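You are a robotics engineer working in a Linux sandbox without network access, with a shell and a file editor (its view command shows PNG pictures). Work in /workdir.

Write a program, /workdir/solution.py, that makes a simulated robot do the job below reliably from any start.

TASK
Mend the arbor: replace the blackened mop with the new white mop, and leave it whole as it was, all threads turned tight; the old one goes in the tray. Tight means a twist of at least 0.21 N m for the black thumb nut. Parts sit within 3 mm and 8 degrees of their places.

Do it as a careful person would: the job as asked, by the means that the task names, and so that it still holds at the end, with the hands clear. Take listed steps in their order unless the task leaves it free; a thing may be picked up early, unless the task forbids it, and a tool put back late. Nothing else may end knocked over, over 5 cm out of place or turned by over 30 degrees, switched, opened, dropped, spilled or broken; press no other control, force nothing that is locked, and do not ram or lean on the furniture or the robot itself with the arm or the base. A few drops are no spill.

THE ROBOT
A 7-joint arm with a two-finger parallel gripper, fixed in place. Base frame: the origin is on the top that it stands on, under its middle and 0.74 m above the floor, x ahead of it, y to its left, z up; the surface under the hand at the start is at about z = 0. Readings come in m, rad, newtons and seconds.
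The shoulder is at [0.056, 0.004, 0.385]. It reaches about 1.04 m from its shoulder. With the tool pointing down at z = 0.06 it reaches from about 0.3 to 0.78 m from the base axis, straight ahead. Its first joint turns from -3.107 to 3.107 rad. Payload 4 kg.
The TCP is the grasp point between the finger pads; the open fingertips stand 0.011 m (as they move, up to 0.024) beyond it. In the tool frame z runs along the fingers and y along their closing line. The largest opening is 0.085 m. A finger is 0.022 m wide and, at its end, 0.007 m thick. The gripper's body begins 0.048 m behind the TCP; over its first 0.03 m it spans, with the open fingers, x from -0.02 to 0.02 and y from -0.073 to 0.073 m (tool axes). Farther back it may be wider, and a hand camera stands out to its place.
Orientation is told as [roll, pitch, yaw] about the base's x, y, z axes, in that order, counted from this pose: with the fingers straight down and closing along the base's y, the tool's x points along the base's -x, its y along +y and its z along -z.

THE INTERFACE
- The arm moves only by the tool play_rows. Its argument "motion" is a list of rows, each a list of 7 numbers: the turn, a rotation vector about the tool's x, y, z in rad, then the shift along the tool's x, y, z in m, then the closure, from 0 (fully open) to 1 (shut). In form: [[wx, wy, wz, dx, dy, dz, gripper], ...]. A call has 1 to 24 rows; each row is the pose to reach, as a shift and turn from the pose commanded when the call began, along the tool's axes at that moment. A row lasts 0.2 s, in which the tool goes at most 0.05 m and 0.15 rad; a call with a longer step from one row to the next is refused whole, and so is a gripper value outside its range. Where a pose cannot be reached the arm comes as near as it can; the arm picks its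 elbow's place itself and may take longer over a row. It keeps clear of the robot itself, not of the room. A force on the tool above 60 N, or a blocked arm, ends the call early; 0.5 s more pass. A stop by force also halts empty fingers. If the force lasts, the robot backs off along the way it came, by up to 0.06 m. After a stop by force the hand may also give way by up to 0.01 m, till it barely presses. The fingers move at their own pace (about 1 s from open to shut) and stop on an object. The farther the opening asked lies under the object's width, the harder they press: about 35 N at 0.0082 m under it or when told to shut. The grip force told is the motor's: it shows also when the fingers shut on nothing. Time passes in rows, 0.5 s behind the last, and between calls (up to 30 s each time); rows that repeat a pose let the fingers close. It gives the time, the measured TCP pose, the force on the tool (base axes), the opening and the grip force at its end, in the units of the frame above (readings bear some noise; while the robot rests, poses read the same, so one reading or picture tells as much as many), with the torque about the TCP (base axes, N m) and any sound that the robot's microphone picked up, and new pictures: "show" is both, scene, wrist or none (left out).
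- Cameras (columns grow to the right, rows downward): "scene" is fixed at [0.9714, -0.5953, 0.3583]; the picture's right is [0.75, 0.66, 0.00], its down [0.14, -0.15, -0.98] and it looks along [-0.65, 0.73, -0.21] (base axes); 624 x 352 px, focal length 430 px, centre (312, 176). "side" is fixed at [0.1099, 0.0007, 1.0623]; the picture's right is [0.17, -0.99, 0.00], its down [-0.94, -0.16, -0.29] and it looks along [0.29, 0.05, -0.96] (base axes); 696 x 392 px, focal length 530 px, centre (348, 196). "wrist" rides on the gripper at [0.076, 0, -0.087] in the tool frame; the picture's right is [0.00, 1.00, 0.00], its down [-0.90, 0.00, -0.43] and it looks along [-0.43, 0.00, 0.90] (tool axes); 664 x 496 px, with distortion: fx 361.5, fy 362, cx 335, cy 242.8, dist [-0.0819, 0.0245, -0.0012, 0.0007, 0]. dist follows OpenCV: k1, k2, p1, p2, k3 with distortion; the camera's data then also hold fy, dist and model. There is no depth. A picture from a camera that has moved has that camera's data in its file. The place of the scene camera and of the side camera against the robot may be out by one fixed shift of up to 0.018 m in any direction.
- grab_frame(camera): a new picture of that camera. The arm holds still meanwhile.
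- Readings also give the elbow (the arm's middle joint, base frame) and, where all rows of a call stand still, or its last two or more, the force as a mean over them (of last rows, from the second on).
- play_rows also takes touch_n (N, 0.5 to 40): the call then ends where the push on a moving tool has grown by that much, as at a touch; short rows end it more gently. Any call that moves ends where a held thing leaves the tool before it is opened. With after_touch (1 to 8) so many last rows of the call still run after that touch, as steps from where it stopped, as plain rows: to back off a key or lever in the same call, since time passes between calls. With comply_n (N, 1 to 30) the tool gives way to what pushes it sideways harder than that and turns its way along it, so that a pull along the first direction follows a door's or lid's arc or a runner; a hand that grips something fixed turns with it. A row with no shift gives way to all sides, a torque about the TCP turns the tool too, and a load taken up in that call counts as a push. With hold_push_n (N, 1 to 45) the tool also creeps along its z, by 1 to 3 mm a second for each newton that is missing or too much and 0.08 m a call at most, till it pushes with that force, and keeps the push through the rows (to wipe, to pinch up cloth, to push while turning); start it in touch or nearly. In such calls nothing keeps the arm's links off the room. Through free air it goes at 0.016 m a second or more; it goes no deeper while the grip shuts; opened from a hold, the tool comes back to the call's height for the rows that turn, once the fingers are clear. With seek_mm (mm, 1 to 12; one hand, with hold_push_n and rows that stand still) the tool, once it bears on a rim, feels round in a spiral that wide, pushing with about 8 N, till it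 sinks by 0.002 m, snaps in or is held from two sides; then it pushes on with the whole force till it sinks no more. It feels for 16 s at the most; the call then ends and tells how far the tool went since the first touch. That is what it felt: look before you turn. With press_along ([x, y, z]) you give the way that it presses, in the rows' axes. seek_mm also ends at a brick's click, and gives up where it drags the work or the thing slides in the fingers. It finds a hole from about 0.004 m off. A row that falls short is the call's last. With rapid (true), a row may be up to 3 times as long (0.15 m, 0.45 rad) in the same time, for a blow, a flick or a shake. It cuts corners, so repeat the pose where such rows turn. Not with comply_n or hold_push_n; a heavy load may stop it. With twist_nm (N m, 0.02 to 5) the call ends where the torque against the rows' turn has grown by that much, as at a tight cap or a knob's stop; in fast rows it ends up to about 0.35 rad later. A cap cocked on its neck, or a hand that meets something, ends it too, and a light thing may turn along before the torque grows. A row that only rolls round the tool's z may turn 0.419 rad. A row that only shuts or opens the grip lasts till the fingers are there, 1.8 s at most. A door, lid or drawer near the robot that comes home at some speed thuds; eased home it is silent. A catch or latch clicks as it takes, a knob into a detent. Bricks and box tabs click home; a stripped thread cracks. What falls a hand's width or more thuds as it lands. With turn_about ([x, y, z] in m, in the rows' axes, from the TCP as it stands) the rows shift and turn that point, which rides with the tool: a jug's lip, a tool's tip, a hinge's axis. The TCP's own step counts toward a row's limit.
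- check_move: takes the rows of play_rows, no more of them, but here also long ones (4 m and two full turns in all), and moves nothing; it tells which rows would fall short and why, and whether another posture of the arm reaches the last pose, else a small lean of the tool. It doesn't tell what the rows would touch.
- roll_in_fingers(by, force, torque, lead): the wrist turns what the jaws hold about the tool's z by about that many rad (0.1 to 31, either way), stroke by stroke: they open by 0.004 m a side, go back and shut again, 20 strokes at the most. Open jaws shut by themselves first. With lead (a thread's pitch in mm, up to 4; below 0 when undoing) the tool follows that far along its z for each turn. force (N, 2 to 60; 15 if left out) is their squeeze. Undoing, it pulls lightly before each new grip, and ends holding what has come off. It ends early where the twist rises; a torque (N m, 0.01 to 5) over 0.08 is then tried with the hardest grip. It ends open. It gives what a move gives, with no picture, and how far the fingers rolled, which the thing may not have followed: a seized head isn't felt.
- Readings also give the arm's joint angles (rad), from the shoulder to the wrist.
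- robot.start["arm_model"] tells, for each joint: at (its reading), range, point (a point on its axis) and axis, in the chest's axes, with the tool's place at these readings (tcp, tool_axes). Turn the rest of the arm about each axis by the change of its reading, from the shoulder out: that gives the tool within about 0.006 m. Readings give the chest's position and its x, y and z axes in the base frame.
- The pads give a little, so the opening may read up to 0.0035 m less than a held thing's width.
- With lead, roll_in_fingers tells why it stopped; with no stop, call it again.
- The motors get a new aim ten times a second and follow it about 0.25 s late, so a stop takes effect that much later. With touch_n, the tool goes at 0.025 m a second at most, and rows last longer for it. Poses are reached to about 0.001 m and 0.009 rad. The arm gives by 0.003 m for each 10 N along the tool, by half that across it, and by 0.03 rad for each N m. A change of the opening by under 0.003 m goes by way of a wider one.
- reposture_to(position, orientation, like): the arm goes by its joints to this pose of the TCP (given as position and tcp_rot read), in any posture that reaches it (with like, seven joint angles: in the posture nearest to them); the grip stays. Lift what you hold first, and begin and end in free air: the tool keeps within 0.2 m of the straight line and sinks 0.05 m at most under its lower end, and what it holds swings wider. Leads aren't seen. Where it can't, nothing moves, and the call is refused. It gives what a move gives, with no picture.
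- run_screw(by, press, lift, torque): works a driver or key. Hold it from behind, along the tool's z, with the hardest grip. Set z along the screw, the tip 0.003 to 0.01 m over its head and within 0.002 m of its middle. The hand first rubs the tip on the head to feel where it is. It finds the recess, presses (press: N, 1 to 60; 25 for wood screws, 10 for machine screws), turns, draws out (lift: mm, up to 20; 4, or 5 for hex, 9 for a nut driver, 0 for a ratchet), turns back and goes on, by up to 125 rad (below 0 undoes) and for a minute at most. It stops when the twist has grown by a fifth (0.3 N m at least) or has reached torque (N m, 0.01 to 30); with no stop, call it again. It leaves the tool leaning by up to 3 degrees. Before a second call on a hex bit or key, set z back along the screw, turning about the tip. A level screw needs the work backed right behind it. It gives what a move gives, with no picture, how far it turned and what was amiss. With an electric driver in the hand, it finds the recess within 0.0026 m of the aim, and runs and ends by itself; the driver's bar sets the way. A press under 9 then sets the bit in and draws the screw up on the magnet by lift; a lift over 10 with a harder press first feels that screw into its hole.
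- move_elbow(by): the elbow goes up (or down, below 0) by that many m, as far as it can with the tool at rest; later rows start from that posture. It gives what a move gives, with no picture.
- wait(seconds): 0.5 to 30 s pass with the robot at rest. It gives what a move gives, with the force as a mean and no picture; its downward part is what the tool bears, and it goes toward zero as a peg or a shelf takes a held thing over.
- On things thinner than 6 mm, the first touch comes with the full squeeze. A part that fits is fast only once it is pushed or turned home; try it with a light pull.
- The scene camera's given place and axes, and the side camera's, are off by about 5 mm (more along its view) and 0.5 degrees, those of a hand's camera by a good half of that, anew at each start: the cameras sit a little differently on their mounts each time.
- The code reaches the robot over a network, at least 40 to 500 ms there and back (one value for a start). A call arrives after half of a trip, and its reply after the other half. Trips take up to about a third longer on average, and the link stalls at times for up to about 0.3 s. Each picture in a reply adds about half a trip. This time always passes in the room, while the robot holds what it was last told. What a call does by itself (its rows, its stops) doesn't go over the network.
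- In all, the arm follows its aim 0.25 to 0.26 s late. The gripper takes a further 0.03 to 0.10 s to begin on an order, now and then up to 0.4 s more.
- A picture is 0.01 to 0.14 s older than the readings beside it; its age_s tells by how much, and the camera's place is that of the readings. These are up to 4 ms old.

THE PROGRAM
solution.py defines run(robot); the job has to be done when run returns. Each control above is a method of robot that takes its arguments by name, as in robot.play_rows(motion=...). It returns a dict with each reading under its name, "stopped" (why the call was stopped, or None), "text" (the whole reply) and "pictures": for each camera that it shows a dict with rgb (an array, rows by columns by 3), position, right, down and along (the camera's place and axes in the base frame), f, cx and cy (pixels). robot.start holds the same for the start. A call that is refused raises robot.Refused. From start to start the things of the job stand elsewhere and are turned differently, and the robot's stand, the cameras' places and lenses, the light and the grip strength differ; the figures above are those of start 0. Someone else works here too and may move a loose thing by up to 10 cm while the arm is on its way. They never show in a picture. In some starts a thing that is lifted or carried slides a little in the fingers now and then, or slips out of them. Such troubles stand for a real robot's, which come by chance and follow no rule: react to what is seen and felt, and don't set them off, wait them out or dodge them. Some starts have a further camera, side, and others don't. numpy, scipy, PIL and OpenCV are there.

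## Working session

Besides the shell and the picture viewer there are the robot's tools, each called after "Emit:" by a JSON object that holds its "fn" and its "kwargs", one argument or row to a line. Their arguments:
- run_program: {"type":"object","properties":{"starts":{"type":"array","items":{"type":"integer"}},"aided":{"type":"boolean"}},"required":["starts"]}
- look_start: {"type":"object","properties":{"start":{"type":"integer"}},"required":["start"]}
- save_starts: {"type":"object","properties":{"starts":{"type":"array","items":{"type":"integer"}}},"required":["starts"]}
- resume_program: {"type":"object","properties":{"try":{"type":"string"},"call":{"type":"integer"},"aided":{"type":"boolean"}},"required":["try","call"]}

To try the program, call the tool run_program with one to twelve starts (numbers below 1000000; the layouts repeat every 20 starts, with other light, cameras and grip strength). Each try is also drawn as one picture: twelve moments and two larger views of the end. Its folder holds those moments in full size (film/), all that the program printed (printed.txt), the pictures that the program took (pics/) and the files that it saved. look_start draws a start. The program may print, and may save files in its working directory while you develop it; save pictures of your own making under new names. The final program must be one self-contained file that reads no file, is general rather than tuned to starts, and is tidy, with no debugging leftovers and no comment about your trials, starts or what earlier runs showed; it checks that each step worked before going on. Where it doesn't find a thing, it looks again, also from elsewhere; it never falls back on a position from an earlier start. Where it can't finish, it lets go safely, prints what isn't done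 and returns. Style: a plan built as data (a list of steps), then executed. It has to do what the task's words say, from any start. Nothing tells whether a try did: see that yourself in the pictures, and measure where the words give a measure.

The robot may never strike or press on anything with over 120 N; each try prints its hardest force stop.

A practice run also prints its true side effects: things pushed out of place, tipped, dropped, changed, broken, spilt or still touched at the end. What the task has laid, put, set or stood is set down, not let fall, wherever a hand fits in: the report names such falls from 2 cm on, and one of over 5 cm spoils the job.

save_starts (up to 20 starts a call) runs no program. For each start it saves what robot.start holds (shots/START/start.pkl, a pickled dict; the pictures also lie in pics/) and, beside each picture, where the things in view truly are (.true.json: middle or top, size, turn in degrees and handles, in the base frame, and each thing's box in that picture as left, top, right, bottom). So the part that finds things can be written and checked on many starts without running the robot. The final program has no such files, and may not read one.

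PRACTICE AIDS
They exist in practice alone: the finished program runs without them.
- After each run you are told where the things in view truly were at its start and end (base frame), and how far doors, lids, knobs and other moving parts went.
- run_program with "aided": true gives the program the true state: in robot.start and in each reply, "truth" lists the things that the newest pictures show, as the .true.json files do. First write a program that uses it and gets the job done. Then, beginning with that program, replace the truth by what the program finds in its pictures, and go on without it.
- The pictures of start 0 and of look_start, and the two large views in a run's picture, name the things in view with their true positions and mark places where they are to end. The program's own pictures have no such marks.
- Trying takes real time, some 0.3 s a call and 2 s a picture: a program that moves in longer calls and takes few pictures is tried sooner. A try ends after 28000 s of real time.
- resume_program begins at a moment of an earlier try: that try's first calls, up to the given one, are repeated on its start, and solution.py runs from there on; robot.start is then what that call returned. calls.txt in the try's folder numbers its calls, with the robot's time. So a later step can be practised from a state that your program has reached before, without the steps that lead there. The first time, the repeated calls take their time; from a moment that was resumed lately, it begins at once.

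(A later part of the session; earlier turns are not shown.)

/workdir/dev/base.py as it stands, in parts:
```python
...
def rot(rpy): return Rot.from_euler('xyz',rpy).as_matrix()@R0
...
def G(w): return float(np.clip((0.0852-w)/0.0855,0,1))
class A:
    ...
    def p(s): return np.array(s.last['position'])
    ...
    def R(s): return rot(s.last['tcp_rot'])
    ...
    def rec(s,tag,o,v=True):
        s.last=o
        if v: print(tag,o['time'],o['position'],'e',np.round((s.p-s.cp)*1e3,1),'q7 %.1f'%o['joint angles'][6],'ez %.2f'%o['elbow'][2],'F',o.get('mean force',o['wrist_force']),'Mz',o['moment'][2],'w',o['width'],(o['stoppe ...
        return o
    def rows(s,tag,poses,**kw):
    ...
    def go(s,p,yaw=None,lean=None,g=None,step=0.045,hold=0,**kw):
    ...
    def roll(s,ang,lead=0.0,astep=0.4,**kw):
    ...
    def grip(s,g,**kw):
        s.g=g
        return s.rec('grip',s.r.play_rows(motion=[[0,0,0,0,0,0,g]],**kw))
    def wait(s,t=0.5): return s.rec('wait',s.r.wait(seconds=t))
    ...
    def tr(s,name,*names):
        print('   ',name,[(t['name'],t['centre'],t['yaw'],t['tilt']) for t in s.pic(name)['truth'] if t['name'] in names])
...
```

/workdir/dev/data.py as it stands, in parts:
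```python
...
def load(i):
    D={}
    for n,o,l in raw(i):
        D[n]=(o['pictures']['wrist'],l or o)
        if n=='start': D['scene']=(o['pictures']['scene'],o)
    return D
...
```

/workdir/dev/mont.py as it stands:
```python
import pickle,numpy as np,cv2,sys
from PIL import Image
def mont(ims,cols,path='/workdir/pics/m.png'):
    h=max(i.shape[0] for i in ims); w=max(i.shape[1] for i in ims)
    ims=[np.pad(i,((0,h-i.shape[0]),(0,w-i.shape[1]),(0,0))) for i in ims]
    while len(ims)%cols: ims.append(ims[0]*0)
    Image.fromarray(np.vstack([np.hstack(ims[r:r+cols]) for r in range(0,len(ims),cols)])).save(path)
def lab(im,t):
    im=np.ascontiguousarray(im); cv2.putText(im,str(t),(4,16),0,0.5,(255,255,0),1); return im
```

```bash
cd /workdir && cat runs/013_start0/printed.txt | cut -c1-170; tail -2 runs/013_start0/calls.txt
```

```text
roll2.20 345.8 [0.3897, 0.1838, 0.1895] e [1.2 1.6 0.5] q7 -1.3 ez 0.65 F [-0.1, 0.8, 4.5] Mz -0.01 w 0.0  
    s [('black thumb nut', [0.543, 0.198, 0.007], 93.0, 0)]
grip 347.6 [0.3898, 0.1837, 0.1899] e [1.3 1.5 0.9] q7 -1.3 ez 0.65 F [-0.1, 0.02, 0.29] Mz 0.02 w 0.0417  
roll-5.00 352.1 [0.39, 0.184, 0.1871] e [ 1.5  1.8 -1.9] q7 1.8 ez 0.67 F [-0.1, 0.2, 0.4] Mz -0.04 w 0.0417  
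go 354.9 [0.3923, 0.1802, 0.1868] e [ 0.8  2.  -0.7] q7 1.8 ez 0.66 F [0.0, -0.6, 0.0] Mz -0.04 w 0.0417  
grip 356.0 [0.3925, 0.1799, 0.1867] e [ 1.   1.7 -0.8] q7 1.8 ez 0.67 F [0.14, 0.09, 0.07] Mz 0.01 w 0.0195  
roll5.00 360.4 [0.3922, 0.18, 0.1851] e [ 0.7  1.8 -1.2] q7 -1.3 ez 0.66 F [-0.2, 0.2, -0.6] Mz -0.01 w 0.0195  
    s [('black thumb nut', [0.543, 0.198, 0.007], 93.0, 0)]
grip 361.6 [0.392, 0.1793, 0.1855] e [ 0.5  1.1 -0.8] q7 -1.3 ez 0.66 F [-0.03, 0.13, 0.11] Mz -0.01 w 0.0415  
roll-5.00 366.0 [0.3927, 0.1798, 0.1845] e [ 1.2  1.6 -1.8] q7 1.7 ez 0.64 F [-0.4, 0.3, -0.8] Mz 0.0 w 0.0415  
grip 367.1 [0.3921, 0.1791, 0.1847] e [ 0.6  0.9 -1.6] q7 1.7 ez 0.64 F [0.1, 0.08, 0.12] Mz 0.01 w 0.0198  
roll5.00 371.3 [0.3926, 0.1799, 0.183] e [ 1.1  1.7 -2.1] q7 -1.3 ez 0.66 F [0.9, -0.1, -0.7] Mz 0.01 w 0.0198  
    s [('black thumb nut', [0.543, 0.198, 0.007], 93.0, 0)]
grip 372.6 [0.3923, 0.1803, 0.1831] e [ 0.8  2.1 -2. ] q7 -1.3 ez 0.66 F [-0.03, 0.05, -0.21] Mz 0.02 w 0.0417  
roll-5.00 376.9 [0.3931, 0.1789, 0.1842] e [ 1.6  0.7 -0.9] q7 1.7 ez 0.64 F [0.3, 0.0, -0.6] Mz 0.0 w 0.0417  
grip 378.0 [0.393, 0.1789, 0.1841] e [ 1.5  0.7 -1. ] q7 1.7 ez 0.64 F [-0.18, -0.07, 0.17] Mz 0.01 w 0.0196  
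roll5.00 382.4 [0.3915, 0.1794, 0.1817] e [-0.   1.2 -2.2] q7 -1.3 ez 0.68 F [-1.1, 1.3, -1.1] Mz -0.01 w 0.0196  
    s [('black thumb nut', [0.543, 0.198, 0.007], 93.0, 0)]
grip 383.7 [0.3918, 0.1797, 0.1819] e [ 0.3  1.5 -2. ] q7 -1.3 ez 0.68 F [0.19, -0.11, 0.31] Mz 0.02 w 0.0417  
roll-5.00 387.9 [0.3926, 0.1806, 0.1822] e [ 1.1  2.4 -1.7] q7 1.8 ez 0.66 F [-0.6, 1.5, 0.0] Mz -0.02 w 0.0417  
grip 389.1 [0.3921, 0.1797, 0.1823] e [ 0.6  1.5 -1.6] q7 1.8 ez 0.67 F [0.34, 0.31, -0.12] Mz -0.01 w 0.0195  
roll5.00 393.5 [0.3926, 0.1804, 0.1812] e [ 1.1  2.2 -1.5] q7 -1.4 ez 0.69 F [-0.3, -0.7, -0.8] Mz 0.01 w 0.0195  
    s [('black thumb nut', [0.543, 0.198, 0.007], 93.0, 0)]
grip 394.8 [0.3921, 0.1799, 0.1812] e [ 0.6  1.7 -1.5] q7 -1.4 ez 0.69 F [0.06, -0.05, -0.06] Mz -0.01 w 0.0416  
roll-5.00 399.2 [0.3925, 0.1799, 0.1805] e [ 1.   1.7 -2.2] q7 1.8 ez 0.67 F [0.1, 0.4, -1.3] Mz 0.01 w 0.0416  
grip 400.3 [0.3924, 0.1799, 0.1804] e [ 0.9  1.7 -2.3] q7 1.8 ez 0.67 F [-0.13, -0.13, 0.16] Mz -0.03 w 0.0196  
roll5.00 405.4 [0.3916, 0.1792, 0.1794] e [ 0.1  1.  -2.1] q7 -1.4 ez 0.69 F [-0.1, -0.4, -0.4] Mz 0.02 w 0.0196  
    s [('black thumb nut', [0.543, 0.198, 0.007], 93.0, 0)]
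grip 406.6 [0.3917, 0.1793, 0.1795] e [ 0.2  1.1 -2. ] q7 -1.4 ez 0.69 F [-0.23, -0.11, 0.12] Mz -0.01 w 0.0418  
roll-5.00 411.6 [0.3917, 0.1796, 0.1795] e [ 0.2  1.4 -2. ] q7 1.7 ez 0.64 F [0.0, -1.0, -0.6] Mz -0.03 w 0.0418  
grip 412.8 [0.3917, 0.1797, 0.1794] e [ 0.2  1.5 -2.1] q7 1.7 ez 0.64 F [-0.21, 0.02, 0.13] Mz 0.02 w 0.0198  
roll5.00 416.9 [0.3918, 0.1798, 0.1788] e [ 0.3  1.6 -1.5] q7 -1.2 ez 0.65 F [-0.2, 0.6, -1.1] Mz -0.01 w 0.0198  
    s [('black thumb nut', [0.543, 0.198, 0.007], 93.0, 0)]
grip 418.2 [0.3918, 0.1794, 0.1785] e [ 0.3  1.2 -1.8] q7 -1.2 ez 0.65 F [0.08, -0.35, -0.03] Mz -0.01 w 0.0416  
roll-5.00 422.3 [0.3928, 0.1804, 0.1786] e [ 1.3  2.2 -1.7] q7 1.7 ez 0.62 F [0.0, -0.3, 0.3] Mz 0.02 w 0.0416  
grip 423.4 [0.3927, 0.1805, 0.1786] e [ 1.2  2.3 -1.7] q7 1.7 ez 0.63 F [0.26, 0.14, 0.13] Mz 0.03 w 0.0197  
roll5.00 427.7 [0.3922, 0.1802, 0.1763] e [ 0.7  2.  -2.8] q7 -1.3 ez 0.67 F [-0.3, -0.5, 0.4] Mz -0.01 w 0.0197  
    s [('black thumb nut', [0.543, 0.198, 0.007], 93.0, 0)]
grip 429.0 [0.3921, 0.1799, 0.1762] e [ 0.6  1.7 -2.9] q7 -1.3 ez 0.67 F [-0.1, 0.11, 0.13] Mz -0.01 w 0.0428  
roll-5.00 433.2 [0.3918, 0.1792, 0.1772] e [ 0.3  1.  -1.9] q7 1.7 ez 0.62 F [0.0, 0.2, 0.3] Mz -0.02 w 0.0428  
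grip 434.4 [0.3916, 0.1792, 0.1772] e [ 0.1  1.  -1.9] q7 1.7 ez 0.63 F [-0.17, -0.01, 0.04] Mz 0.01 w 0.0197  
roll5.00 438.7 [0.3929, 0.1802, 0.1754] e [ 1.4  2.  -2.5] q7 -1.3 ez 0.67 F [-0.5, -0.4, 0.4] Mz 0.02 w 0.0197  
    s [('black thumb nut', [0.543, 0.198, 0.007], 93.0, 0)]
grip 440.0 [0.3927, 0.18, 0.1754] e [ 1.2  1.8 -2.5] q7 -1.3 ez 0.67 F [-0.07, 0.08, -0.08] Mz -0.01 w 0.0428  
roll-5.00 444.2 [0.3929, 0.1791, 0.1766] e [ 1.4  0.9 -1.3] q7 1.8 ez 0.67 F [0.3, -0.1, -1.0] Mz -0.04 w 0.0428  
grip 445.3 [0.3926, 0.1795, 0.1763] e [ 1.1  1.3 -1.6] q7 1.8 ez 0.67 F [-0.11, -0.18, -0.25] Mz 0.0 w 0.0197  
roll5.00 449.6 [0.3923, 0.1802, 0.1736] e [ 0.8  2.  -3.1] q7 -1.2 ez 0.65 F [0.4, -0.3, 0.3] Mz 0.0 w 0.0197  
    s [('black thumb nut', [0.543, 0.198, 0.007], 93.0, 0)]
wait 451.3 [0.3923, 0.1802, 0.1736] e [ 0.8  2.  -3.1] q7 -1.2 ez 0.65 F [-0.02, 0.01, -0.01] Mz -0.01 w 0.0197  
317 449.7 s grab_frame
318 451.3 s wait
```

View /workdir/runs/013_start0/film.png

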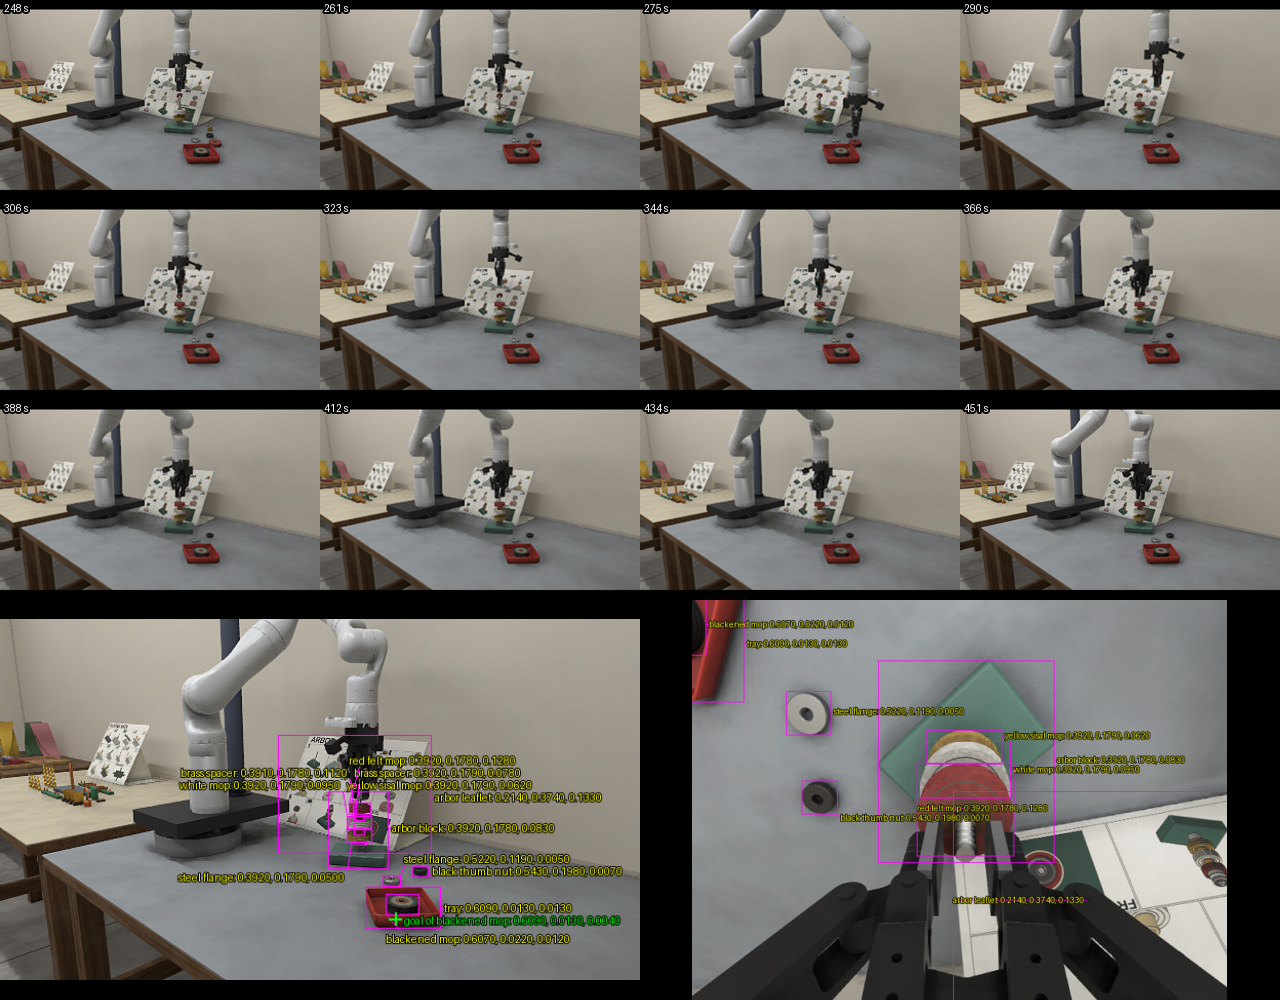

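```bash
cd /workdir && diff <(head -270 runs/012_start0/calls.txt) <(head -270 runs/013_start0/calls.txt) | head -20; sed -n '195,270p' runs/013_start0/calls.txt | tr '\n' ';' | cut -c1-2500; ls runs/013_start0
```

```text
215c215
< 215 267.5 s play_rows
---
> 215 267.4 s play_rows
217c217
< 217 268.6 s grab_frame
---
> 217 268.5 s grab_frame
222c222
< 222 275.0 s play_rows
---
> 222 274.9 s play_rows
224,270c224,270
< 224 276.5 s play_rows
< 225 278.3 s play_rows
< 226 278.4 s grab_frame
< 227 280.8 s play_rows
< 228 284.1 s play_rows
< 229 284.1 s grab_frame
< 230 285.6 s play_rows
195 245.6 s grab_frame;196 246.7 s play_rows;197 247.6 s play_rows;198 247.7 s grab_frame;199 248.7 s reposture_to;200 250.1 s play_rows;201 251.1 s wait;202 252.2 s wait;203 253.6 s play_rows;204 254.7 s play_rows;205 254.8 s grab_frame;206 256.0 s play_rows;207 257.4 s play_rows;208 257.4 s grab_frame;209 259.2 s play_rows;210 261.1 s play_rows;211 261.2 s grab_frame;212 262.4 s play_rows;213 266.3 s play_rows;214 266.3 s grab_frame;215 267.4 s play_rows;216 268.5 s play_rows;217 268.5 s grab_frame;218 270.3 s play_rows;219 271.4 s wait;220 272.4 s wait;221 273.8 s play_rows;222 274.9 s play_rows;223 275.0 s grab_frame;224 276.4 s play_rows;225 277.8 s play_rows;226 277.8 s grab_frame;227 280.2 s play_rows;228 282.8 s play_rows;229 282.8 s grab_frame;230 285.0 s play_rows;231 286.2 s play_rows;232 286.2 s grab_frame;233 287.3 s play_rows;234 288.4 s play_rows;235 288.4 s grab_frame;236 290.0 s play_rows;237 291.1 s wait;238 292.1 s wait;239 293.5 s play_rows;240 294.7 s play_rows;241 294.7 s grab_frame;242 296.0 s play_rows;243 297.5 s play_rows;244 297.6 s grab_frame;245 300.0 s play_rows;246 301.9 s play_rows;247 302.0 s grab_frame;248 304.0 s play_rows;249 306.1 s play_rows;250 306.2 s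 grab_frame;251 307.6 s play_rows;252 308.6 s play_rows;253 308.6 s grab_frame;254 310.1 s play_rows;255 311.1 s wait;256 312.2 s wait;257 313.6 s play_rows;258 314.7 s play_rows;259 314.8 s grab_frame;260 316.0 s play_rows;261 317.6 s play_rows;262 317.6 s grab_frame;263 319.4 s play_rows;264 321.6 s play_rows;265 321.6 s grab_frame;266 322.9 s play_rows;267 324.2 s play_rows;268 324.3 s grab_frame;269 343.7 s play_rows;270 345.8 s play_rows;
calls.txt
film
film.png
log.pkl
pics
printed.txt
solution.py
```

```bash
cd /workdir
cat > dev/probe3.py <<'EOF'
def run(robot):
    a=A(robot,g=1)
    Z=lambda z:np.array([0,0,z])
    def rep(p,rel=0):
        az=np.arctan2(p[1],p[0]); yaw=az+np.pi+rel
        o=robot.reposture_to(position=p.tolist(),orientation=[0,0,float((yaw+np.pi)%(2*np.pi)-np.pi)],like=[float(az),0.6,0,1.1,0,1.4,rel])
        a.cp=p; a.yaw=yaw; a.lean=0; a.cR=rot([0,0,yaw]); a.rec('rep',o)
    N='black thumb nut'
    S=np.array([0.3917,0.1783,0])
    a.go(a.cp+Z(0.03))
    rep(S+Z(0.24))
    for name,P,d,h,zs in (('steel flange',(.522,.119),.036,.01,.135),('black thumb nut',(.543,.198),.031,.014,.154)):
        P=np.r_[P,0]; print('==',name)
        a.go(P+Z(0.21),g=G(d+.02))
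        a.go(P+Z(0.05))
        zg={.022:.0265,.05:.0245,.036:.0255,.031:.027}[d]
        a.go(P+Z(zg),step=0.004); a.grip(1)
        a.go(P+Z(0.21)); rep(S+Z(0.21),2.4 if d==.031 else 0); a.tr(name+' above',name)
        o=a.go(S+Z(zs+zg-.003),touch_n=6,step=0.005); a.tr(name+' in',name)
        if a.p[2]>zs+zg+.004:
            o=a.rows('seek',[(a.cp,a.cR)]*3,hold_push_n=6,seek_mm=4); a.tr(name+' seek',name); a.cR=rot([0,0,a.yaw])
        if d==.031: break
        a.grip(G(d+.014)); a.go(a.cp*[1,1,0]+Z(0.21)); a.tr(name+' done',name,'arbor block')
    a.roll(4.8,lead=0.0015,twist_nm=0.15); a.tr('s',N)
    for k in range(9):
        a.grip(G(0.042))
        a.roll(-4.8)
        if k==0: a.go(S+Z(a.cp[2]-0.0015),step=0.0005)
        a.grip(G(0.02))
        o=a.roll(4.8,lead=0.0015,twist_nm=0.15); a.tr('s',N)
        if o['stopped']: print(o['text']); break
    a.wait(1)
EOF
cat dev/base.py dev/probe3.py > solution.py
```

```text
(no output)
```

Emit:
{"fn": "resume_program", "kwargs": {
  "try": "012_start0",
  "call": 269,
  "aided": true
}}

```text
start 0: the program ran to its end; ended at 457 s after 62 calls; force stops 0; side effects: ar nut is still touched; picture: runs/014_start0/film.png
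truly, at the start (base frame, m): arbor block middle [0.392, 0.18, 0.083], turned 30.0 degrees; steel flange middle [0.392, 0.18, 0.05], turned 30.0 degrees; yellow sisal mop middle [0.392, 0.18, 0.062], turned 30.0 degrees; brass spacer middle [0.392, 0.18, 0.078], turned 30.0 degrees; white mop middle [0.421, 0.053, 0.008], turned 167.0 degrees; brass spacer middle [0.392, 0.18, 0.112], turned 30.0 degrees; red felt mop middle [0.392, 0.18, 0.128], turned 30.0 degrees; steel flange middle [0.392, 0.18, 0.14], turned 30.0 degrees; black thumb nut middle [0.392, 0.18, 0.152], turned 30.0 degrees; blackened mop middle [0.392, 0.18, 0.095], turned 30.0 degrees; scrap top [0.608, 0.025, 0.004], turned -44.0 degrees
truly, at the end (base frame, m): arbor block middle [0.391, 0.178, 0.083], turned 30.0 degrees; steel flange middle [0.392, 0.179, 0.05], turned 31.0 degrees; yellow sisal mop middle [0.392, 0.179, 0.062], turned 31.0 degrees; brass spacer middle [0.392, 0.179, 0.078], turned 31.0 degrees; white mop middle [0.391, 0.179, 0.095], turned 165.0 degrees; brass spacer middle [0.391, 0.178, 0.112], turned 32.0 degrees; red felt mop middle [0.391, 0.178, 0.128], turned 32.0 degrees; steel flange middle [0.391, 0.179, 0.14], turned 33.0 degrees; black thumb nut middle [0.391, 0.178, 0.152], turned -142.0 degrees; blackened mop middle [0.607, 0.022, 0.012], turned -43.0 degrees; scrap top [0.609, 0.013, 0.004], turned -44.0 degrees; arbor leaflet middle [0.214, 0.374, 0.133], turned 0.0 degrees; tray middle [0.609, 0.013, 0.013], turned -44.0 degrees
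5, 0.1782, 0.1738] e [ 0.8 -0.1  0.8] q7 1.4 ez 0.67 F [0.35, 1.14, 0.07] Mz 0.0 w 0.0312  
roll4.80 424.4 [0.3918, 0.1795, 0.1723] e [0.1 1.2 0.4] q7 -1.6 ez 0.69 F [-2.2, 0.6, -0.8] Mz -0.07 w 0.0312  
    s [('black thumb nut', [0.391, 0.179, 0.155], -57.0, 0)]
grip 425.6 [0.3921, 0.1785, 0.1717] e [ 0.4  0.2 -0.2] q7 -1.6 ez 0.69 F [-0.85, 0.21, -0.38] Mz -0.03 w 0.0422  
roll-4.80 429.7 [0.3922, 0.1788, 0.1729] e [0.5 0.5 1. ] q7 1.3 ez 0.64 F [0.1, -0.6, 0.3] Mz 0.02 w 0.0422  
grip 430.9 [0.3919, 0.1786, 0.1728] e [0.2 0.3 0.9] q7 1.3 ez 0.64 F [-0.12, -0.26, 0.16] Mz 0.01 w 0.0307  
roll4.80 434.8 [0.3916, 0.1788, 0.1712] e [-0.1  0.5  0.5] q7 -1.5 ez 0.68 F [-1.7, 1.3, -0.9] Mz 0.03 w 0.0304  
    s [('black thumb nut', [0.391, 0.179, 0.154], 26.0, 0)]
grip 435.9 [0.3915, 0.1777, 0.1719] e [-0.2 -0.6  1.2] q7 -1.5 ez 0.69 F [-0.43, 0.39, -1.55] Mz 0.02 w 0.0422  
roll-4.80 439.9 [0.3926, 0.1779, 0.1713] e [ 0.9 -0.4  0.6] q7 1.4 ez 0.67 F [-0.1, -0.2, 0.0] Mz -0.01 w 0.0422  
grip 441.1 [0.3921, 0.1784, 0.1714] e [0.4 0.1 0.7] q7 1.4 ez 0.67 F [-0.26, -0.17, 0.34] Mz -0.02 w 0.0299  
roll4.80 445.2 [0.3917, 0.1791, 0.1701] e [0.  0.8 0.5] q7 -1.5 ez 0.67 F [-2.8, 2.1, -0.1] Mz 0.05 w 0.0299  
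    s [('black thumb nut', [0.391, 0.179, 0.153], 111.0, 0)]
grip 446.3 [0.3919, 0.1778, 0.1704] e [ 0.2 -0.5  0.8] q7 -1.5 ez 0.67 F [-0.12, 0.37, -0.66] Mz 0.03 w 0.0424  
roll-4.80 450.4 [0.392, 0.1786, 0.1705] e [0.3 0.3 0.9] q7 1.4 ez 0.66 F [-0.3, 0.6, -0.6] Mz -0.03 w 0.0424  
grip 451.6 [0.3918, 0.1783, 0.1706] e [0.1 0.  1. ] q7 1.4 ez 0.66 F [-0.05, -0.22, 0.06] Mz -0.05 w 0.0309  
roll4.51 455.6 [0.3912, 0.1787, 0.1693] e [-0.5  0.4  0.8] q7 -1.3 ez 0.69 F [0.0, -0.8, 0.0] Mz -0.22 w 0.0304 stopped in row 12: the torque grew by the amount asked; the  
    s [('black thumb nut', [0.391, 0.178, 0.152], -143.0, 0)]
time: 455.6
position: [0.3912, 0.1787, 0.1693]
tcp_rot: [0.0, -0.005, 1.461]
wrist_force: [0.0, -0.8, 0.0]
moment: [-0.08, 0.04, -0.22]
width: 0.0304
grip_force: 31.9
joint angles: [1.187, 0.744, 1.044, 2.094, -0.904, 0.848, -1.271]
elbow: [0.1748, 0.2645, 0.6893]
joints allow a turn about the tool's z of: [2.094, -6.283]
chest position: [0.0002, 0.0001, 0.3847]
chest axes: [[1.0, 0.0001, 0.0], [-0.0001, 1.0, 0.0], [0.0, 0.0, 1.0]]
stopped in row 12: the torque grew by the amount asked; the commanded pose is now the measured one
wait 457.2 [0.3912, 0.1787, 0.1693] e [-0.5  0.4  0.8] q7 -1.3 ez 0.69 F [-0.49, -0.47, -0.1] Mz 0.02 w 0.0304
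```

```bash
cd /workdir && cat runs/014_start0/printed.txt | cut -c1-170 | grep -v '^grip' | head -60; tail -2 runs/014_start0/calls.txt
```

```text
go 344.5 [0.3886, 0.1829, 0.2179] e [ 0.1  0.7 -1.6] q7 -0.3 ez 0.76 F [1.1, 0.5, 0.2] Mz 0.01 w 0.0  
rep 345.4 [0.3925, 0.1781, 0.2404] e [ 0.8 -0.2  0.4] q7 -0.3 ez 0.77 F [0.0, 0.2, -0.6] Mz 0.01 w 0.0  
== steel flange
go 347.0 [0.5219, 0.1194, 0.2081] e [-0.1  0.4 -1.9] q7 -0.0 ez 0.72 F [-0.6, 0.0, -0.2] Mz 0.0 w 0.0557  
go 348.3 [0.5202, 0.1213, 0.0465] e [-1.8  2.3 -3.5] q7 -0.1 ez 0.63 F [0.3, 0.1, 0.5] Mz -0.01 w 0.056  
go 350.3 [0.5213, 0.1199, 0.026] e [-0.7  0.9  0.5] q7 -0.1 ez 0.62 F [-0.7, 0.1, 0.3] Mz 0.0 w 0.0558  
go 353.4 [0.5231, 0.119, 0.2115] e [1.1 0.  1.5] q7 -0.0 ez 0.72 F [0.5, 0.1, -0.9] Mz 0.0 w 0.0357  
rep 355.0 [0.3918, 0.1784, 0.2106] e [0.1 0.1 0.6] q7 -0.3 ez 0.76 F [0.4, -0.2, -0.1] Mz -0.02 w 0.0357  
    steel flange above [('steel flange', [0.392, 0.179, 0.05], 31.0, 0), ('steel flange', [0.392, 0.179, 0.189], 33.0, 0)]
go 358.2 [0.3913, 0.1787, 0.1608] e [-0.4  0.4  0. ] q7 -0.4 ez 0.74 F [-2.2, -2.9, 1.0] Mz 0.02 w 0.035 stopped in row 11: the force on the tool changed by as much  
    steel flange in [('steel flange', [0.392, 0.179, 0.05], 31.0, 0), ('steel flange', [0.392, 0.179, 0.14], 33.0, 0)]
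go 360.7 [0.3921, 0.1789, 0.2097] e [ 0.4  0.6 -0.3] q7 -0.3 ez 0.76 F [-0.9, 0.1, 0.3] Mz 0.0 w 0.0502  
    steel flange done [('arbor block', [0.392, 0.178, 0.083], 30.0, 0), ('steel flange', [0.392, 0.179, 0.05], 31.0, 0), ('steel flange', [0.392, 0.179, 0.14], 33.0, 0)]
== black thumb nut
go 362.3 [0.5426, 0.1972, 0.2048] e [-0.4 -0.8 -5.2] q7 -0.2 ez 0.70 F [0.2, -0.5, 0.3] Mz 0.01 w 0.0502  
go 363.7 [0.5458, 0.1963, 0.0501] e [ 2.8 -1.7  0.1] q7 -0.2 ez 0.62 F [-0.5, 0.4, 0.5] Mz 0.01 w 0.0502  
go 365.5 [0.5436, 0.1971, 0.025] e [ 0.6 -0.9 -2. ] q7 -0.2 ez 0.60 F [0.0, -0.6, -0.2] Mz -0.03 w 0.0502  
go 368.4 [0.5437, 0.1973, 0.2107] e [ 0.7 -0.7  0.7] q7 -0.2 ez 0.70 F [0.4, 0.5, -0.8] Mz 0.01 w 0.031  
rep 375.0 [0.3917, 0.1777, 0.2101] e [ 0.  -0.6  0.1] q7 1.9 ez 0.75 F [0.5, -0.1, -1.0] Mz 0.02 w 0.031  
    black thumb nut above [('black thumb nut', [0.391, 0.178, 0.192], -129.0, 0)]
go 377.4 [0.3918, 0.1784, 0.1791] e [0.1 0.1 0. ] q7 1.8 ez 0.73 F [0.3, -0.5, 0.2] Mz 0.05 w 0.031 stopped in row 7: the force on the tool changed by as much a 
    black thumb nut in [('black thumb nut', [0.392, 0.179, 0.161], -129.0, 0)]
roll4.80 381.7 [0.3916, 0.1786, 0.1778] e [-0.1  0.3 -0.2] q7 -1.4 ez 0.63 F [-1.7, -1.7, -1.4] Mz 0.05 w 0.0302  
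    s [('black thumb nut', [0.392, 0.179, 0.16], -41.0, 0)]
roll-4.80 386.9 [0.3929, 0.1782, 0.1783] e [ 1.2 -0.1  0.3] q7 1.4 ez 0.66 F [-0.4, -1.1, 0.0] Mz -0.04 w 0.0425  
go 388.2 [0.392, 0.179, 0.1772] e [0.3 0.7 0.7] q7 1.4 ez 0.66 F [-0.4, 0.5, 0.0] Mz 0.0 w 0.0425  
roll4.80 393.3 [0.3915, 0.1786, 0.1756] e [-0.2  0.3  0.3] q7 -1.5 ez 0.66 F [-0.1, -1.3, -0.3] Mz -0.05 w 0.0303  
    s [('black thumb nut', [0.391, 0.179, 0.159], 47.0, 0)]
roll-4.80 398.5 [0.3923, 0.1795, 0.1765] e [0.6 1.2 1.2] q7 1.3 ez 0.64 F [-0.5, 0.7, -0.6] Mz 0.02 w 0.0424  
roll4.80 403.6 [0.3913, 0.1782, 0.1745] e [-0.4 -0.1  0.3] q7 -1.6 ez 0.69 F [-0.3, -0.8, 0.6] Mz -0.05 w 0.0307  
    s [('black thumb nut', [0.391, 0.179, 0.158], 134.0, 0)]
roll-4.80 408.9 [0.3917, 0.1782, 0.1752] e [ 0.  -0.1  1. ] q7 1.4 ez 0.67 F [-0.7, 0.1, 0.6] Mz 0.02 w 0.0427  
roll4.80 414.0 [0.3916, 0.1787, 0.1738] e [-0.1  0.4  0.8] q7 -1.4 ez 0.64 F [-3.4, -0.3, 0.4] Mz -0.03 w 0.0311  
    s [('black thumb nut', [0.391, 0.179, 0.157], -141.0, 0)]
roll-4.80 419.2 [0.3923, 0.1775, 0.1736] e [ 0.6 -0.8  0.6] q7 1.4 ez 0.67 F [-0.4, 0.4, -0.7] Mz 0.0 w 0.0419  
roll4.80 424.4 [0.3918, 0.1795, 0.1723] e [0.1 1.2 0.4] q7 -1.6 ez 0.69 F [-2.2, 0.6, -0.8] Mz -0.07 w 0.0312  
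    s [('black thumb nut', [0.391, 0.179, 0.155], -57.0, 0)]
roll-4.80 429.7 [0.3922, 0.1788, 0.1729] e [0.5 0.5 1. ] q7 1.3 ez 0.64 F [0.1, -0.6, 0.3] Mz 0.02 w 0.0422  
roll4.80 434.8 [0.3916, 0.1788, 0.1712] e [-0.1  0.5  0.5] q7 -1.5 ez 0.68 F [-1.7, 1.3, -0.9] Mz 0.03 w 0.0304  
    s [('black thumb nut', [0.391, 0.179, 0.154], 26.0, 0)]
roll-4.80 439.9 [0.3926, 0.1779, 0.1713] e [ 0.9 -0.4  0.6] q7 1.4 ez 0.67 F [-0.1, -0.2, 0.0] Mz -0.01 w 0.0422  
roll4.80 445.2 [0.3917, 0.1791, 0.1701] e [0.  0.8 0.5] q7 -1.5 ez 0.67 F [-2.8, 2.1, -0.1] Mz 0.05 w 0.0299  
    s [('black thumb nut', [0.391, 0.179, 0.153], 111.0, 0)]
roll-4.80 450.4 [0.392, 0.1786, 0.1705] e [0.3 0.3 0.9] q7 1.4 ez 0.66 F [-0.3, 0.6, -0.6] Mz -0.03 w 0.0424  
roll4.51 455.6 [0.3912, 0.1787, 0.1693] e [-0.5  0.4  0.8] q7 -1.3 ez 0.69 F [0.0, -0.8, 0.0] Mz -0.22 w 0.0304 stopped in row 12: the torque grew by the amount asked; th
    s [('black thumb nut', [0.391, 0.178, 0.152], -143.0, 0)]
time: 455.6
position: [0.3912, 0.1787, 0.1693]
tcp_rot: [0.0, -0.005, 1.461]
wrist_force: [0.0, -0.8, 0.0]
moment: [-0.08, 0.04, -0.22]
width: 0.0304
joint angles: [1.187, 0.744, 1.044, 2.094, -0.904, 0.848, -1.271]
elbow: [0.1748, 0.2645, 0.6893]
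joints allow a turn about the tool's z of: [2.094, -6.283]
chest position: [0.0002, 0.0001, 0.3847]
chest axes: [[1.0, 0.0001, 0.0], [-0.0001, 1.0, 0.0], [0.0, 0.0, 1.0]]
stopped in row 12: the torque grew by the amount asked; the commanded pose is now the measured one
wait 457.2 [0.3912, 0.1787, 0.1693] e [-0.5  0.4  0.8] q7 -1.3 ez 0.69 F [-0.49, -0.47, -0.1] Mz 0.02 w 0.0304  
330 455.6 s grab_frame
331 457.2 s wait
```

```bash
cd /workdir
cat > dev/probe4.py <<'EOF'
def run(robot):
    a=A(robot,g=G(.05))
    Z=lambda z:np.array([0,0,z])
    def rep(p,rel=0):
        az=np.arctan2(p[1],p[0]); yaw=az+np.pi+rel
        o=robot.reposture_to(position=p.tolist(),orientation=[0,0,float((yaw+np.pi)%(2*np.pi)-np.pi)],like=[float(az),0.6,0,1.1,0,1.4,rel])
        a.cp=p; a.yaw=yaw; a.lean=0; a.cR=rot([0,0,yaw]); a.rec('rep',o)
    N='black thumb nut'
    S=np.array([0.392,0.1795,0])
    rep(S+Z(0.35)); rep(S+Z(0.21))
    a.go(S+Z(.171),step=0.004); a.grip(G(.02))
    a.rec=lambda tag,o,v=True: A.rec(a,tag,o,False)
    def steps(d,n,lim=9):
        s=[]
        for k in range(n):
            o=a.r.play_rows(motion=[[0,0,d,0,0,0,a.g]]); a.last=o
            s.append('%.3f:%.2f'%(o['tcp_rot'][2],o['moment'][2])+('!' if 'crack' in o['text'] else ''))
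            if abs(o['moment'][2])>lim: break
        print(' '.join(s)); a.tr('t',N,'arbor block')
    def tw(d,n,nm):
        o=a.r.play_rows(motion=[[0,0,d*k,0,0,0,a.g] for k in range(1,n+1)],twist_nm=nm); a.last=o
        print('tw',d,nm,o['time'],o['tcp_rot'],o['moment'],o['stopped']); a.tr('t',N,'arbor block')
    steps(-0.03,14)
    steps(0.03,22,0.33)
    steps(-0.03,16)
    tw(0.04,24,0.33); tw(0.02,24,0.33); tw(0.02,24,0.33)
    steps(-0.03,16)
    steps(0.04,26,0.9)
EOF
cat dev/base.py dev/probe4.py > solution.py
```

```text
(no output)
```

Emit:
{"fn": "run_program", "kwargs": {
  "starts": [0],
  "aided": true
}}

```text
start 0: the program ran to its end; ended at 98 s after 109 calls; force stops 0; side effects: ar nut is still touched; picture: runs/015_start0/film.png
truly, at the start (base frame, m): arbor block middle [0.392, 0.18, 0.083], turned 30.0 degrees; steel flange middle [0.392, 0.18, 0.05], turned 30.0 degrees; yellow sisal mop middle [0.392, 0.18, 0.062], turned 30.0 degrees; brass spacer middle [0.392, 0.18, 0.078], turned 30.0 degrees; white mop middle [0.421, 0.053, 0.008], turned 167.0 degrees; brass spacer middle [0.392, 0.18, 0.112], turned 30.0 degrees; red felt mop middle [0.392, 0.18, 0.128], turned 30.0 degrees; steel flange middle [0.392, 0.18, 0.14], turned 30.0 degrees; black thumb nut middle [0.392, 0.18, 0.152], turned 30.0 degrees; blackened mop middle [0.392, 0.18, 0.095], turned 30.0 degrees; scrap top [0.608, 0.025, 0.004], turned -44.0 degrees
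truly, at the end (base frame, m): arbor block middle [0.392, 0.18, 0.083], turned 30.0 degrees; steel flange middle [0.392, 0.18, 0.05], turned 28.0 degrees; yellow sisal mop middle [0.392, 0.18, 0.062], turned 26.0 degrees; brass spacer middle [0.392, 0.18, 0.078], turned 24.0 degrees; white mop middle [0.421, 0.053, 0.008], turned 167.0 degrees; brass spacer middle [0.392, 0.18, 0.112], turned 19.0 degrees; red felt mop middle [0.392, 0.18, 0.128], turned 17.0 degrees; steel flange middle [0.392, 0.18, 0.14], turned 16.0 degrees; black thumb nut middle [0.392, 0.18, 0.152], turned -16.0 degrees; blackened mop middle [0.392, 0.18, 0.095], turned 21.0 degrees; scrap top [0.608, 0.025, 0.004], turned -44.0 degrees; arbor leaflet middle [0.214, 0.374, 0.133], turned 0.0 degrees; tray middle [0.608, 0.025, 0.013], turned -44.0 degrees
6] Mz 0.02 w 0.0306  
-2.685:-0.07 -2.656:-0.10 -2.627:-0.06 -2.593:-0.09 -2.569:-0.07 -2.534:-0.07 -2.503:-0.08 -2.477:-0.08 -2.447:-0.04 -2.417:-0.04 -2.381:-0.02 -2.354:-0.02 -2.325:-0.04 -2.293:-0.04
    t [('arbor block', [0.392, 0.18, 0.083], 30.0, 0), ('black thumb nut', [0.392, 0.18, 0.152], 54.0, 0)]
-2.316:0.09 -2.347:0.05 -2.375:0.07 -2.409:0.04 -2.435:0.09 -2.473:0.03 -2.500:0.03 -2.529:0.10 -2.559:0.10 -2.587:0.03 -2.618:0.08 -2.651:0.11 -2.676:0.09 -2.707:0.07 -2.735:0.06 -2.770:0.07 -2.794:0.03 -2.831:0.02 -2.852:0.11 -2.883:0.16 -2.920:0.10 -2.944:0.17
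    t [('arbor block', [0.392, 0.18, 0.083], 30.0, 0), ('black thumb nut', [0.392, 0.18, 0.152], 24.0, 0)]
-2.925:-0.06 -2.894:-0.11 -2.868:-0.07 -2.838:-0.10 -2.805:-0.12 -2.775:0.01 -2.746:-0.02 -2.711:-0.04 -2.684:-0.01 -2.651:-0.04 -2.625:-0.05 -2.595:-0.09 -2.566:-0.03 -2.536:-0.04 -2.506:-0.06 -2.475:-0.05
    t [('arbor block', [0.392, 0.18, 0.083], 30.0, 0), ('black thumb nut', [0.392, 0.18, 0.152], 52.0, 0)]
tw 0.04 0.33 62.3 [-0.002, -0.002, 2.981] [0.04, -0.03, -0.1] stopped in row 22: the torque grew by the amount asked; the commanded pose is now the measured one
    t [('arbor block', [0.392, 0.18, 0.083], 30.0, 0), ('black thumb nut', [0.392, 0.18, 0.152], 6.0, 0)]
tw 0.02 0.33 63.6 [0.0, -0.002, 2.962] [0.03, -0.01, -0.17] stopped in row 3: the torque grew by the amount asked; the commanded pose is now the measured one
    t [('arbor block', [0.392, 0.18, 0.083], 30.0, 0), ('black thumb nut', [0.392, 0.18, 0.152], 5.0, 0)]
tw 0.02 0.33 64.9 [0.0, -0.002, 2.948] [0.03, 0.03, -0.11] stopped in row 3: the torque grew by the amount asked; the commanded pose is now the measured one
    t [('arbor block', [0.392, 0.18, 0.083], 30.0, 0), ('black thumb nut', [0.392, 0.18, 0.152], 4.0, 0)]
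2.976:-0.24 3.007:-0.25 3.037:-0.10 3.072:-0.07 3.099:-0.03 3.129:-0.10 -3.122:-0.18 -3.091:-0.18 -3.063:-0.16 -3.035:-0.12 -3.006:-0.13 -2.970:-0.08 -2.943:-0.11 -2.913:-0.05 -2.885:-0.08 -2.852:-0.07
    t [('arbor block', [0.392, 0.18, 0.083], 30.0, 0), ('black thumb nut', [0.392, 0.18, 0.152], 32.0, 0)]
-2.884:0.09 -2.920:0.08 -2.960:0.10 -3.006:0.04 -3.044:0.08 -3.086:0.17 -3.121:0.10 3.122:0.13 3.079:0.12 3.046:0.25 3.004:0.27 2.964:0.28 2.925:0.17 2.883:0.27 2.843:0.29 2.803:0.28 2.763:0.22 2.726:0.36 2.688:0.32 2.649:0.38 2.609:0.37 2.569:0.42 2.529:0.31 2.487:0.36 2.447:0.25 2.405:0.26
    t [('arbor block', [0.392, 0.18, 0.083], 30.0, 0), ('black thumb nut', [0.392, 0.18, 0.152], -16.0, 0)]
```

```bash
cd /workdir
cat > dev/parts/30_view.py <<'EOF'


# ---------------------------------------------------------------- pictures

class View:
    """A wrist picture with the camera's pose, corrected by the mount's calibration."""

    def __init__(self, picture, mount=np.zeros(6)):
        self.picture = picture
        given = np.column_stack([picture[k] for k in ("right", "down", "along")])
        given = Rotation.from_matrix(given).as_matrix()
        self.axes = given @ Rotation.from_rotvec(mount[3:]).as_matrix()
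        self.eye = picture["position"] + given @ mount[:3]
        self.focal = np.array([picture["f"], picture.get("fy", picture["f"])])
        self.centre = np.array([picture["cx"], picture["cy"]])
        self.dist = np.array(picture.get("dist", np.zeros(5)), float)

    def pixels(self, points):
        """Where base points (..., 3) show in the picture."""
        d = (points - self.eye) @ self.axes
        x, y = np.moveaxis(np.clip(d[..., :2] / np.maximum(d[..., 2:], 1e-3), -1.6, 1.6), -1, 0)
        k1, k2, p1, p2, k3 = self.dist
        rr = x * x + y * y
        gain = 1 + rr * (k1 + rr * (k2 + rr * k3))
        bent = np.stack([x * gain + 2 * p1 * x * y + p2 * (rr + 2 * x * x),
                         y * gain + 2 * p2 * x * y + p1 * (rr + 2 * y * y)], -1)
        return bent * self.focal + self.centre

    def points(self, pixels, z):
        """Where the rays through these pixels meet the level plane at height z."""
        flat = ((np.array(pixels, float) - self.centre) / self.focal).reshape(-1, 1, 2)
        flat = cv2.undistortPoints(flat, np.eye(3), self.dist).reshape(-1, 2)
        rays = np.column_stack([flat, np.ones(len(flat))]) @ self.axes.T
        return self.eye + rays * ((z - self.eye[2]) / np.minimum(rays[:, 2:], -1e-3))

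    def sample(self, image, points, outside=0.0):
        """The values of an image of this view at a grid (rows, columns, 3) of base points."""
        at = self.pixels(points).astype(np.float32)
        return cv2.remap(image, at, None, cv2.INTER_LINEAR, borderValue=(outside,) * 3)
EOF
cat > /tmp/c.py <<'EOF'
import sys;sys.path.insert(0,'dev')
import pickle,numpy as np,cv2
from mont import *; from data import *
exec(open('dev/parts/10_head.py').read());exec(open('dev/parts/30_view.py').read())
np.set_printoptions(precision=2,suppress=True,linewidth=200)
def feat(rgb):
    l=np.log(cv2.GaussianBlur(rgb.astype(np.float32),(0,0),1)+4)
    return np.dstack([l[...,1],l[...,0]-l[...,1],l[...,2]-l[...,1]])
def mode(F):
    s=F[::4,::4].reshape(-1,3); s=s[(s[:,0]>np.log(55))]
    c=np.median(s,0)
    H,ea,eb=np.histogram2d(s[:,1],s[:,2],bins=60,range=[[-.3,.3]]*2); H=ndimage.gaussian_filter(H,1)
    i,j=np.unravel_index(H.argmax(),H.shape); c=np.array([ea[i],eb[j]])+.005
    k=np.linalg.norm(s[:,1:]-c,axis=1)<.03
    return np.median(s[k],0),k.mean()
for i in range(20):
    D=load(i); s=''
    for n in ('start','s0','s1','s2','c0','c1','c2'):
        m,k=mode(feat(D[n][0]['rgb'])); s+=' | %3d %5.2f %5.2f'%(np.exp(m[0]),m[1],m[2])
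    print('%2d'%i,s)
EOF
python /tmp/c.py
```

```text
 0  | 103  0.02 -0.04 | 106  0.02 -0.04 | 114  0.02 -0.04 | 107  0.02 -0.04 | 104  0.02 -0.04 | 108  0.02 -0.04 | 102  0.02 -0.04
 1  | 124 -0.03  0.02 | 135 -0.03  0.02 | 133 -0.03  0.02 | 130 -0.03  0.02 | 138 -0.03  0.02 | 132 -0.03  0.02 | 141 -0.03  0.02
 2  | 115 -0.02 -0.00 | 106 -0.02 -0.01 | 125 -0.02 -0.00 | 111 -0.02 -0.00 | 110 -0.02 -0.00 | 112 -0.02 -0.00 | 107 -0.02 -0.01
 3  | 117 -0.01 -0.06 | 109 -0.01 -0.06 | 129 -0.01 -0.06 | 129 -0.01 -0.05 | 127 -0.01 -0.06 | 124 -0.01 -0.06 | 123 -0.01 -0.06
 4  | 114  0.01 -0.05 | 116  0.01 -0.06 | 122  0.01 -0.05 | 118  0.01 -0.06 | 108  0.01 -0.06 | 111  0.01 -0.06 | 109  0.01 -0.06
 5  | 132 -0.02 -0.01 | 131 -0.02 -0.01 | 143 -0.02 -0.00 | 133 -0.02 -0.01 | 132 -0.02 -0.01 | 135 -0.02 -0.01 | 123 -0.02 -0.01
 6  | 135  0.01 -0.01 | 114  0.01 -0.02 | 139  0.01 -0.01 | 125  0.01 -0.01 | 135  0.01 -0.01 | 127  0.01 -0.01 | 130  0.01 -0.01
 7  | 152 -0.04  0.02 | 144 -0.04  0.02 | 162 -0.04  0.02 | 139 -0.04  0.02 | 141 -0.04  0.02 | 152 -0.04  0.02 | 141 -0.04  0.02
 8  | 113 -0.05  0.04 | 115 -0.05  0.04 | 116 -0.05  0.05 | 121 -0.05  0.04 | 112 -0.06  0.04 | 125 -0.05  0.05 | 110 -0.05  0.04
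 9  | 117 -0.00  0.00 | 117 -0.00  0.00 | 128 -0.00  0.00 | 111 -0.00  0.00 | 116 -0.00  0.00 | 115 -0.00  0.00 | 112 -0.00  0.00
10  | 118 -0.00 -0.03 | 135 -0.00 -0.03 | 127 -0.00 -0.03 | 117 -0.00 -0.04 | 127 -0.00 -0.04 | 108 -0.00 -0.03 | 122 -0.00 -0.04
11  | 142 -0.01 -0.05 | 134 -0.01 -0.04 | 145 -0.01 -0.04 | 146 -0.01 -0.05 | 135 -0.01 -0.04 | 156 -0.01 -0.04 | 138 -0.01 -0.04
12  | 129 -0.05  0.01 | 128 -0.05  0.02 | 119 -0.05  0.01 | 120 -0.05  0.01 | 142 -0.05  0.01 | 131 -0.05  0.01 | 135 -0.05  0.01
13  | 120 -0.04  0.03 | 111 -0.04  0.03 | 106 -0.05  0.03 | 136 -0.05  0.03 | 125 -0.04  0.03 | 116 -0.05  0.03 | 120 -0.05  0.03
14  | 114 -0.11  0.05 | 113 -0.11  0.05 | 132 -0.11  0.05 | 110 -0.11  0.04 | 107 -0.11  0.05 | 122 -0.11  0.05 | 112 -0.11  0.04
15  | 104  0.01 -0.01 | 105  0.01 -0.01 | 115  0.00 -0.01 | 103  0.01 -0.01 | 102  0.01 -0.01 | 105  0.01 -0.01 | 101  0.01 -0.01
16  | 115 -0.07  0.02 | 130 -0.06  0.02 | 118 -0.07  0.02 | 129 -0.07  0.02 | 127 -0.07  0.02 | 128 -0.07  0.02 | 113 -0.07  0.02
17  | 120 -0.02  0.03 | 120 -0.02  0.03 | 129 -0.02  0.04 | 114 -0.02  0.03 | 123 -0.02  0.03 | 112 -0.02  0.03 | 112 -0.02  0.03
18  | 132 -0.04 -0.03 | 132 -0.04 -0.03 | 124 -0.04 -0.03 | 126 -0.04 -0.03 | 134 -0.04 -0.03 | 140 -0.04 -0.03 | 130 -0.04 -0.03
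19  | 138  0.02 -0.02 | 144  0.02 -0.02 | 136  0.02 -0.02 | 129  0.02 -0.02 | 121  0.02 -0.02 | 127  0.02 -0.02 | 145  0.02 -0.02
```

```bash
cd /workdir && cat > /tmp/c2.py <<'EOF'
exec(open('/tmp/c.py').read().split('for i in range(20)')[0])
from collections import defaultdict
S=defaultdict(list)
def ring(c,r,z,n=24):
    a=np.linspace(0,6.28,n,endpoint=False); return np.stack([c[0]+r*np.cos(a),c[1]+r*np.sin(a),a*0+z],-1)[None]
def loc(T,pts):
    y=np.radians(T[2]); R=np.array([[np.cos(y),-np.sin(y),0],[np.sin(y),np.cos(y),0],[0,0,1]])
    return (np.array(pts)@R.T+[T[0],T[1],0])[None]
def board(u,v): return [u,-.0965+v*np.sin(.46),v*np.cos(.46)]
def add(name,v,F,P):
    s=v.sample(F,P,np.nan)[0]; px=v.pixels(P)[0]
    s=s[np.isfinite(s[:,0])&(px[:,1]<270)]
    if len(s)>=3: S[name].append(np.median(s,0))
for i in range(20):
    D=load(i); T=TRUE[i]
    for n in ('s0','s1','s2','c0','c1','c2'):
        v=View(D[n][0]); F=feat(D[n][0]['rgb']); F=(F-mode(F)[0]).astype(np.float32)
        add('block',v,F,loc(T['arbor'],[[x,y,.03] for x in(-.05,.05) for y in(-.03,0,.03)]))
        add('tray',v,F,ring(T['tray'],.02,.004))
        add('traywall',v,F,loc(T['tray'],[[x,y,.024] for x in(-.053,.053) for y in(-.03,0,.03)]))
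        add('white',v,F,ring(T['white'],.02,.016)); add('hub',v,F,ring(T['white'],.009,.016))
        add('nut',v,F,ring(T['arbor'],.011,.159)); add('red',v,F,ring(T['arbor'],.022,.135))
        if 'leaflet' in T:
            add('panel',v,F,loc(T['leaflet'],[board(u,w) for u in(.08,.16) for w in(.03,.05,.075)]))
            add('paper',v,F,loc(T['leaflet'],[board(u,w) for u in np.linspace(-.2,.2,12) for w in np.linspace(.02,.28,8)]))
L=pickle.load(open('runs/006_start0/log.pkl','rb'))+pickle.load(open('runs/011_start0/log.pkl','rb'))[:0]+pickle.load(open('runs/012_start0/log.pkl','rb'))
for n,o,l in L:
    v=View(o['pictures']['wrist']); F=feat(v.picture['rgb']); F=(F-mode(F)[0]).astype(np.float32)
    for t in o['truth']:
        sp={'black thumb nut':(.011,.007),'steel flange':(.013,.005),'red felt mop':(.02,.007),'brass spacer':(.0085,.009),'blackened mop':(.025,.008)}.get(t['name'])
        if sp and t['centre'][2]<.02: add('T '+t['name'],v,F,ring(t['centre'],sp[0],t['centre'][2]+sp[1]))
        if sp and t['name']=='blackened mop' and t['centre'][2]<.02: add('T black inner',v,F,ring(t['centre'],.016,t['centre'][2]+sp[1]))
for k,s in S.items():
    s=np.array(s); print('%-18s'%k,len(s),*[np.percentile(s[:,j],[0,10,50,90,100]) for j in range(3)])
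EOF
python /tmp/c2.py
```

```text
Traceback (most recent call last):
  File "/tmp/c2.py", line 28, in <module>
    v=View(o['pictures']['wrist']); F=feat(v.picture['rgb']); F=(F-mode(F)[0]).astype(np.float32)
           ~~~~~~~~~~~~~^^^^^^^^^
KeyError: 'wrist'
```

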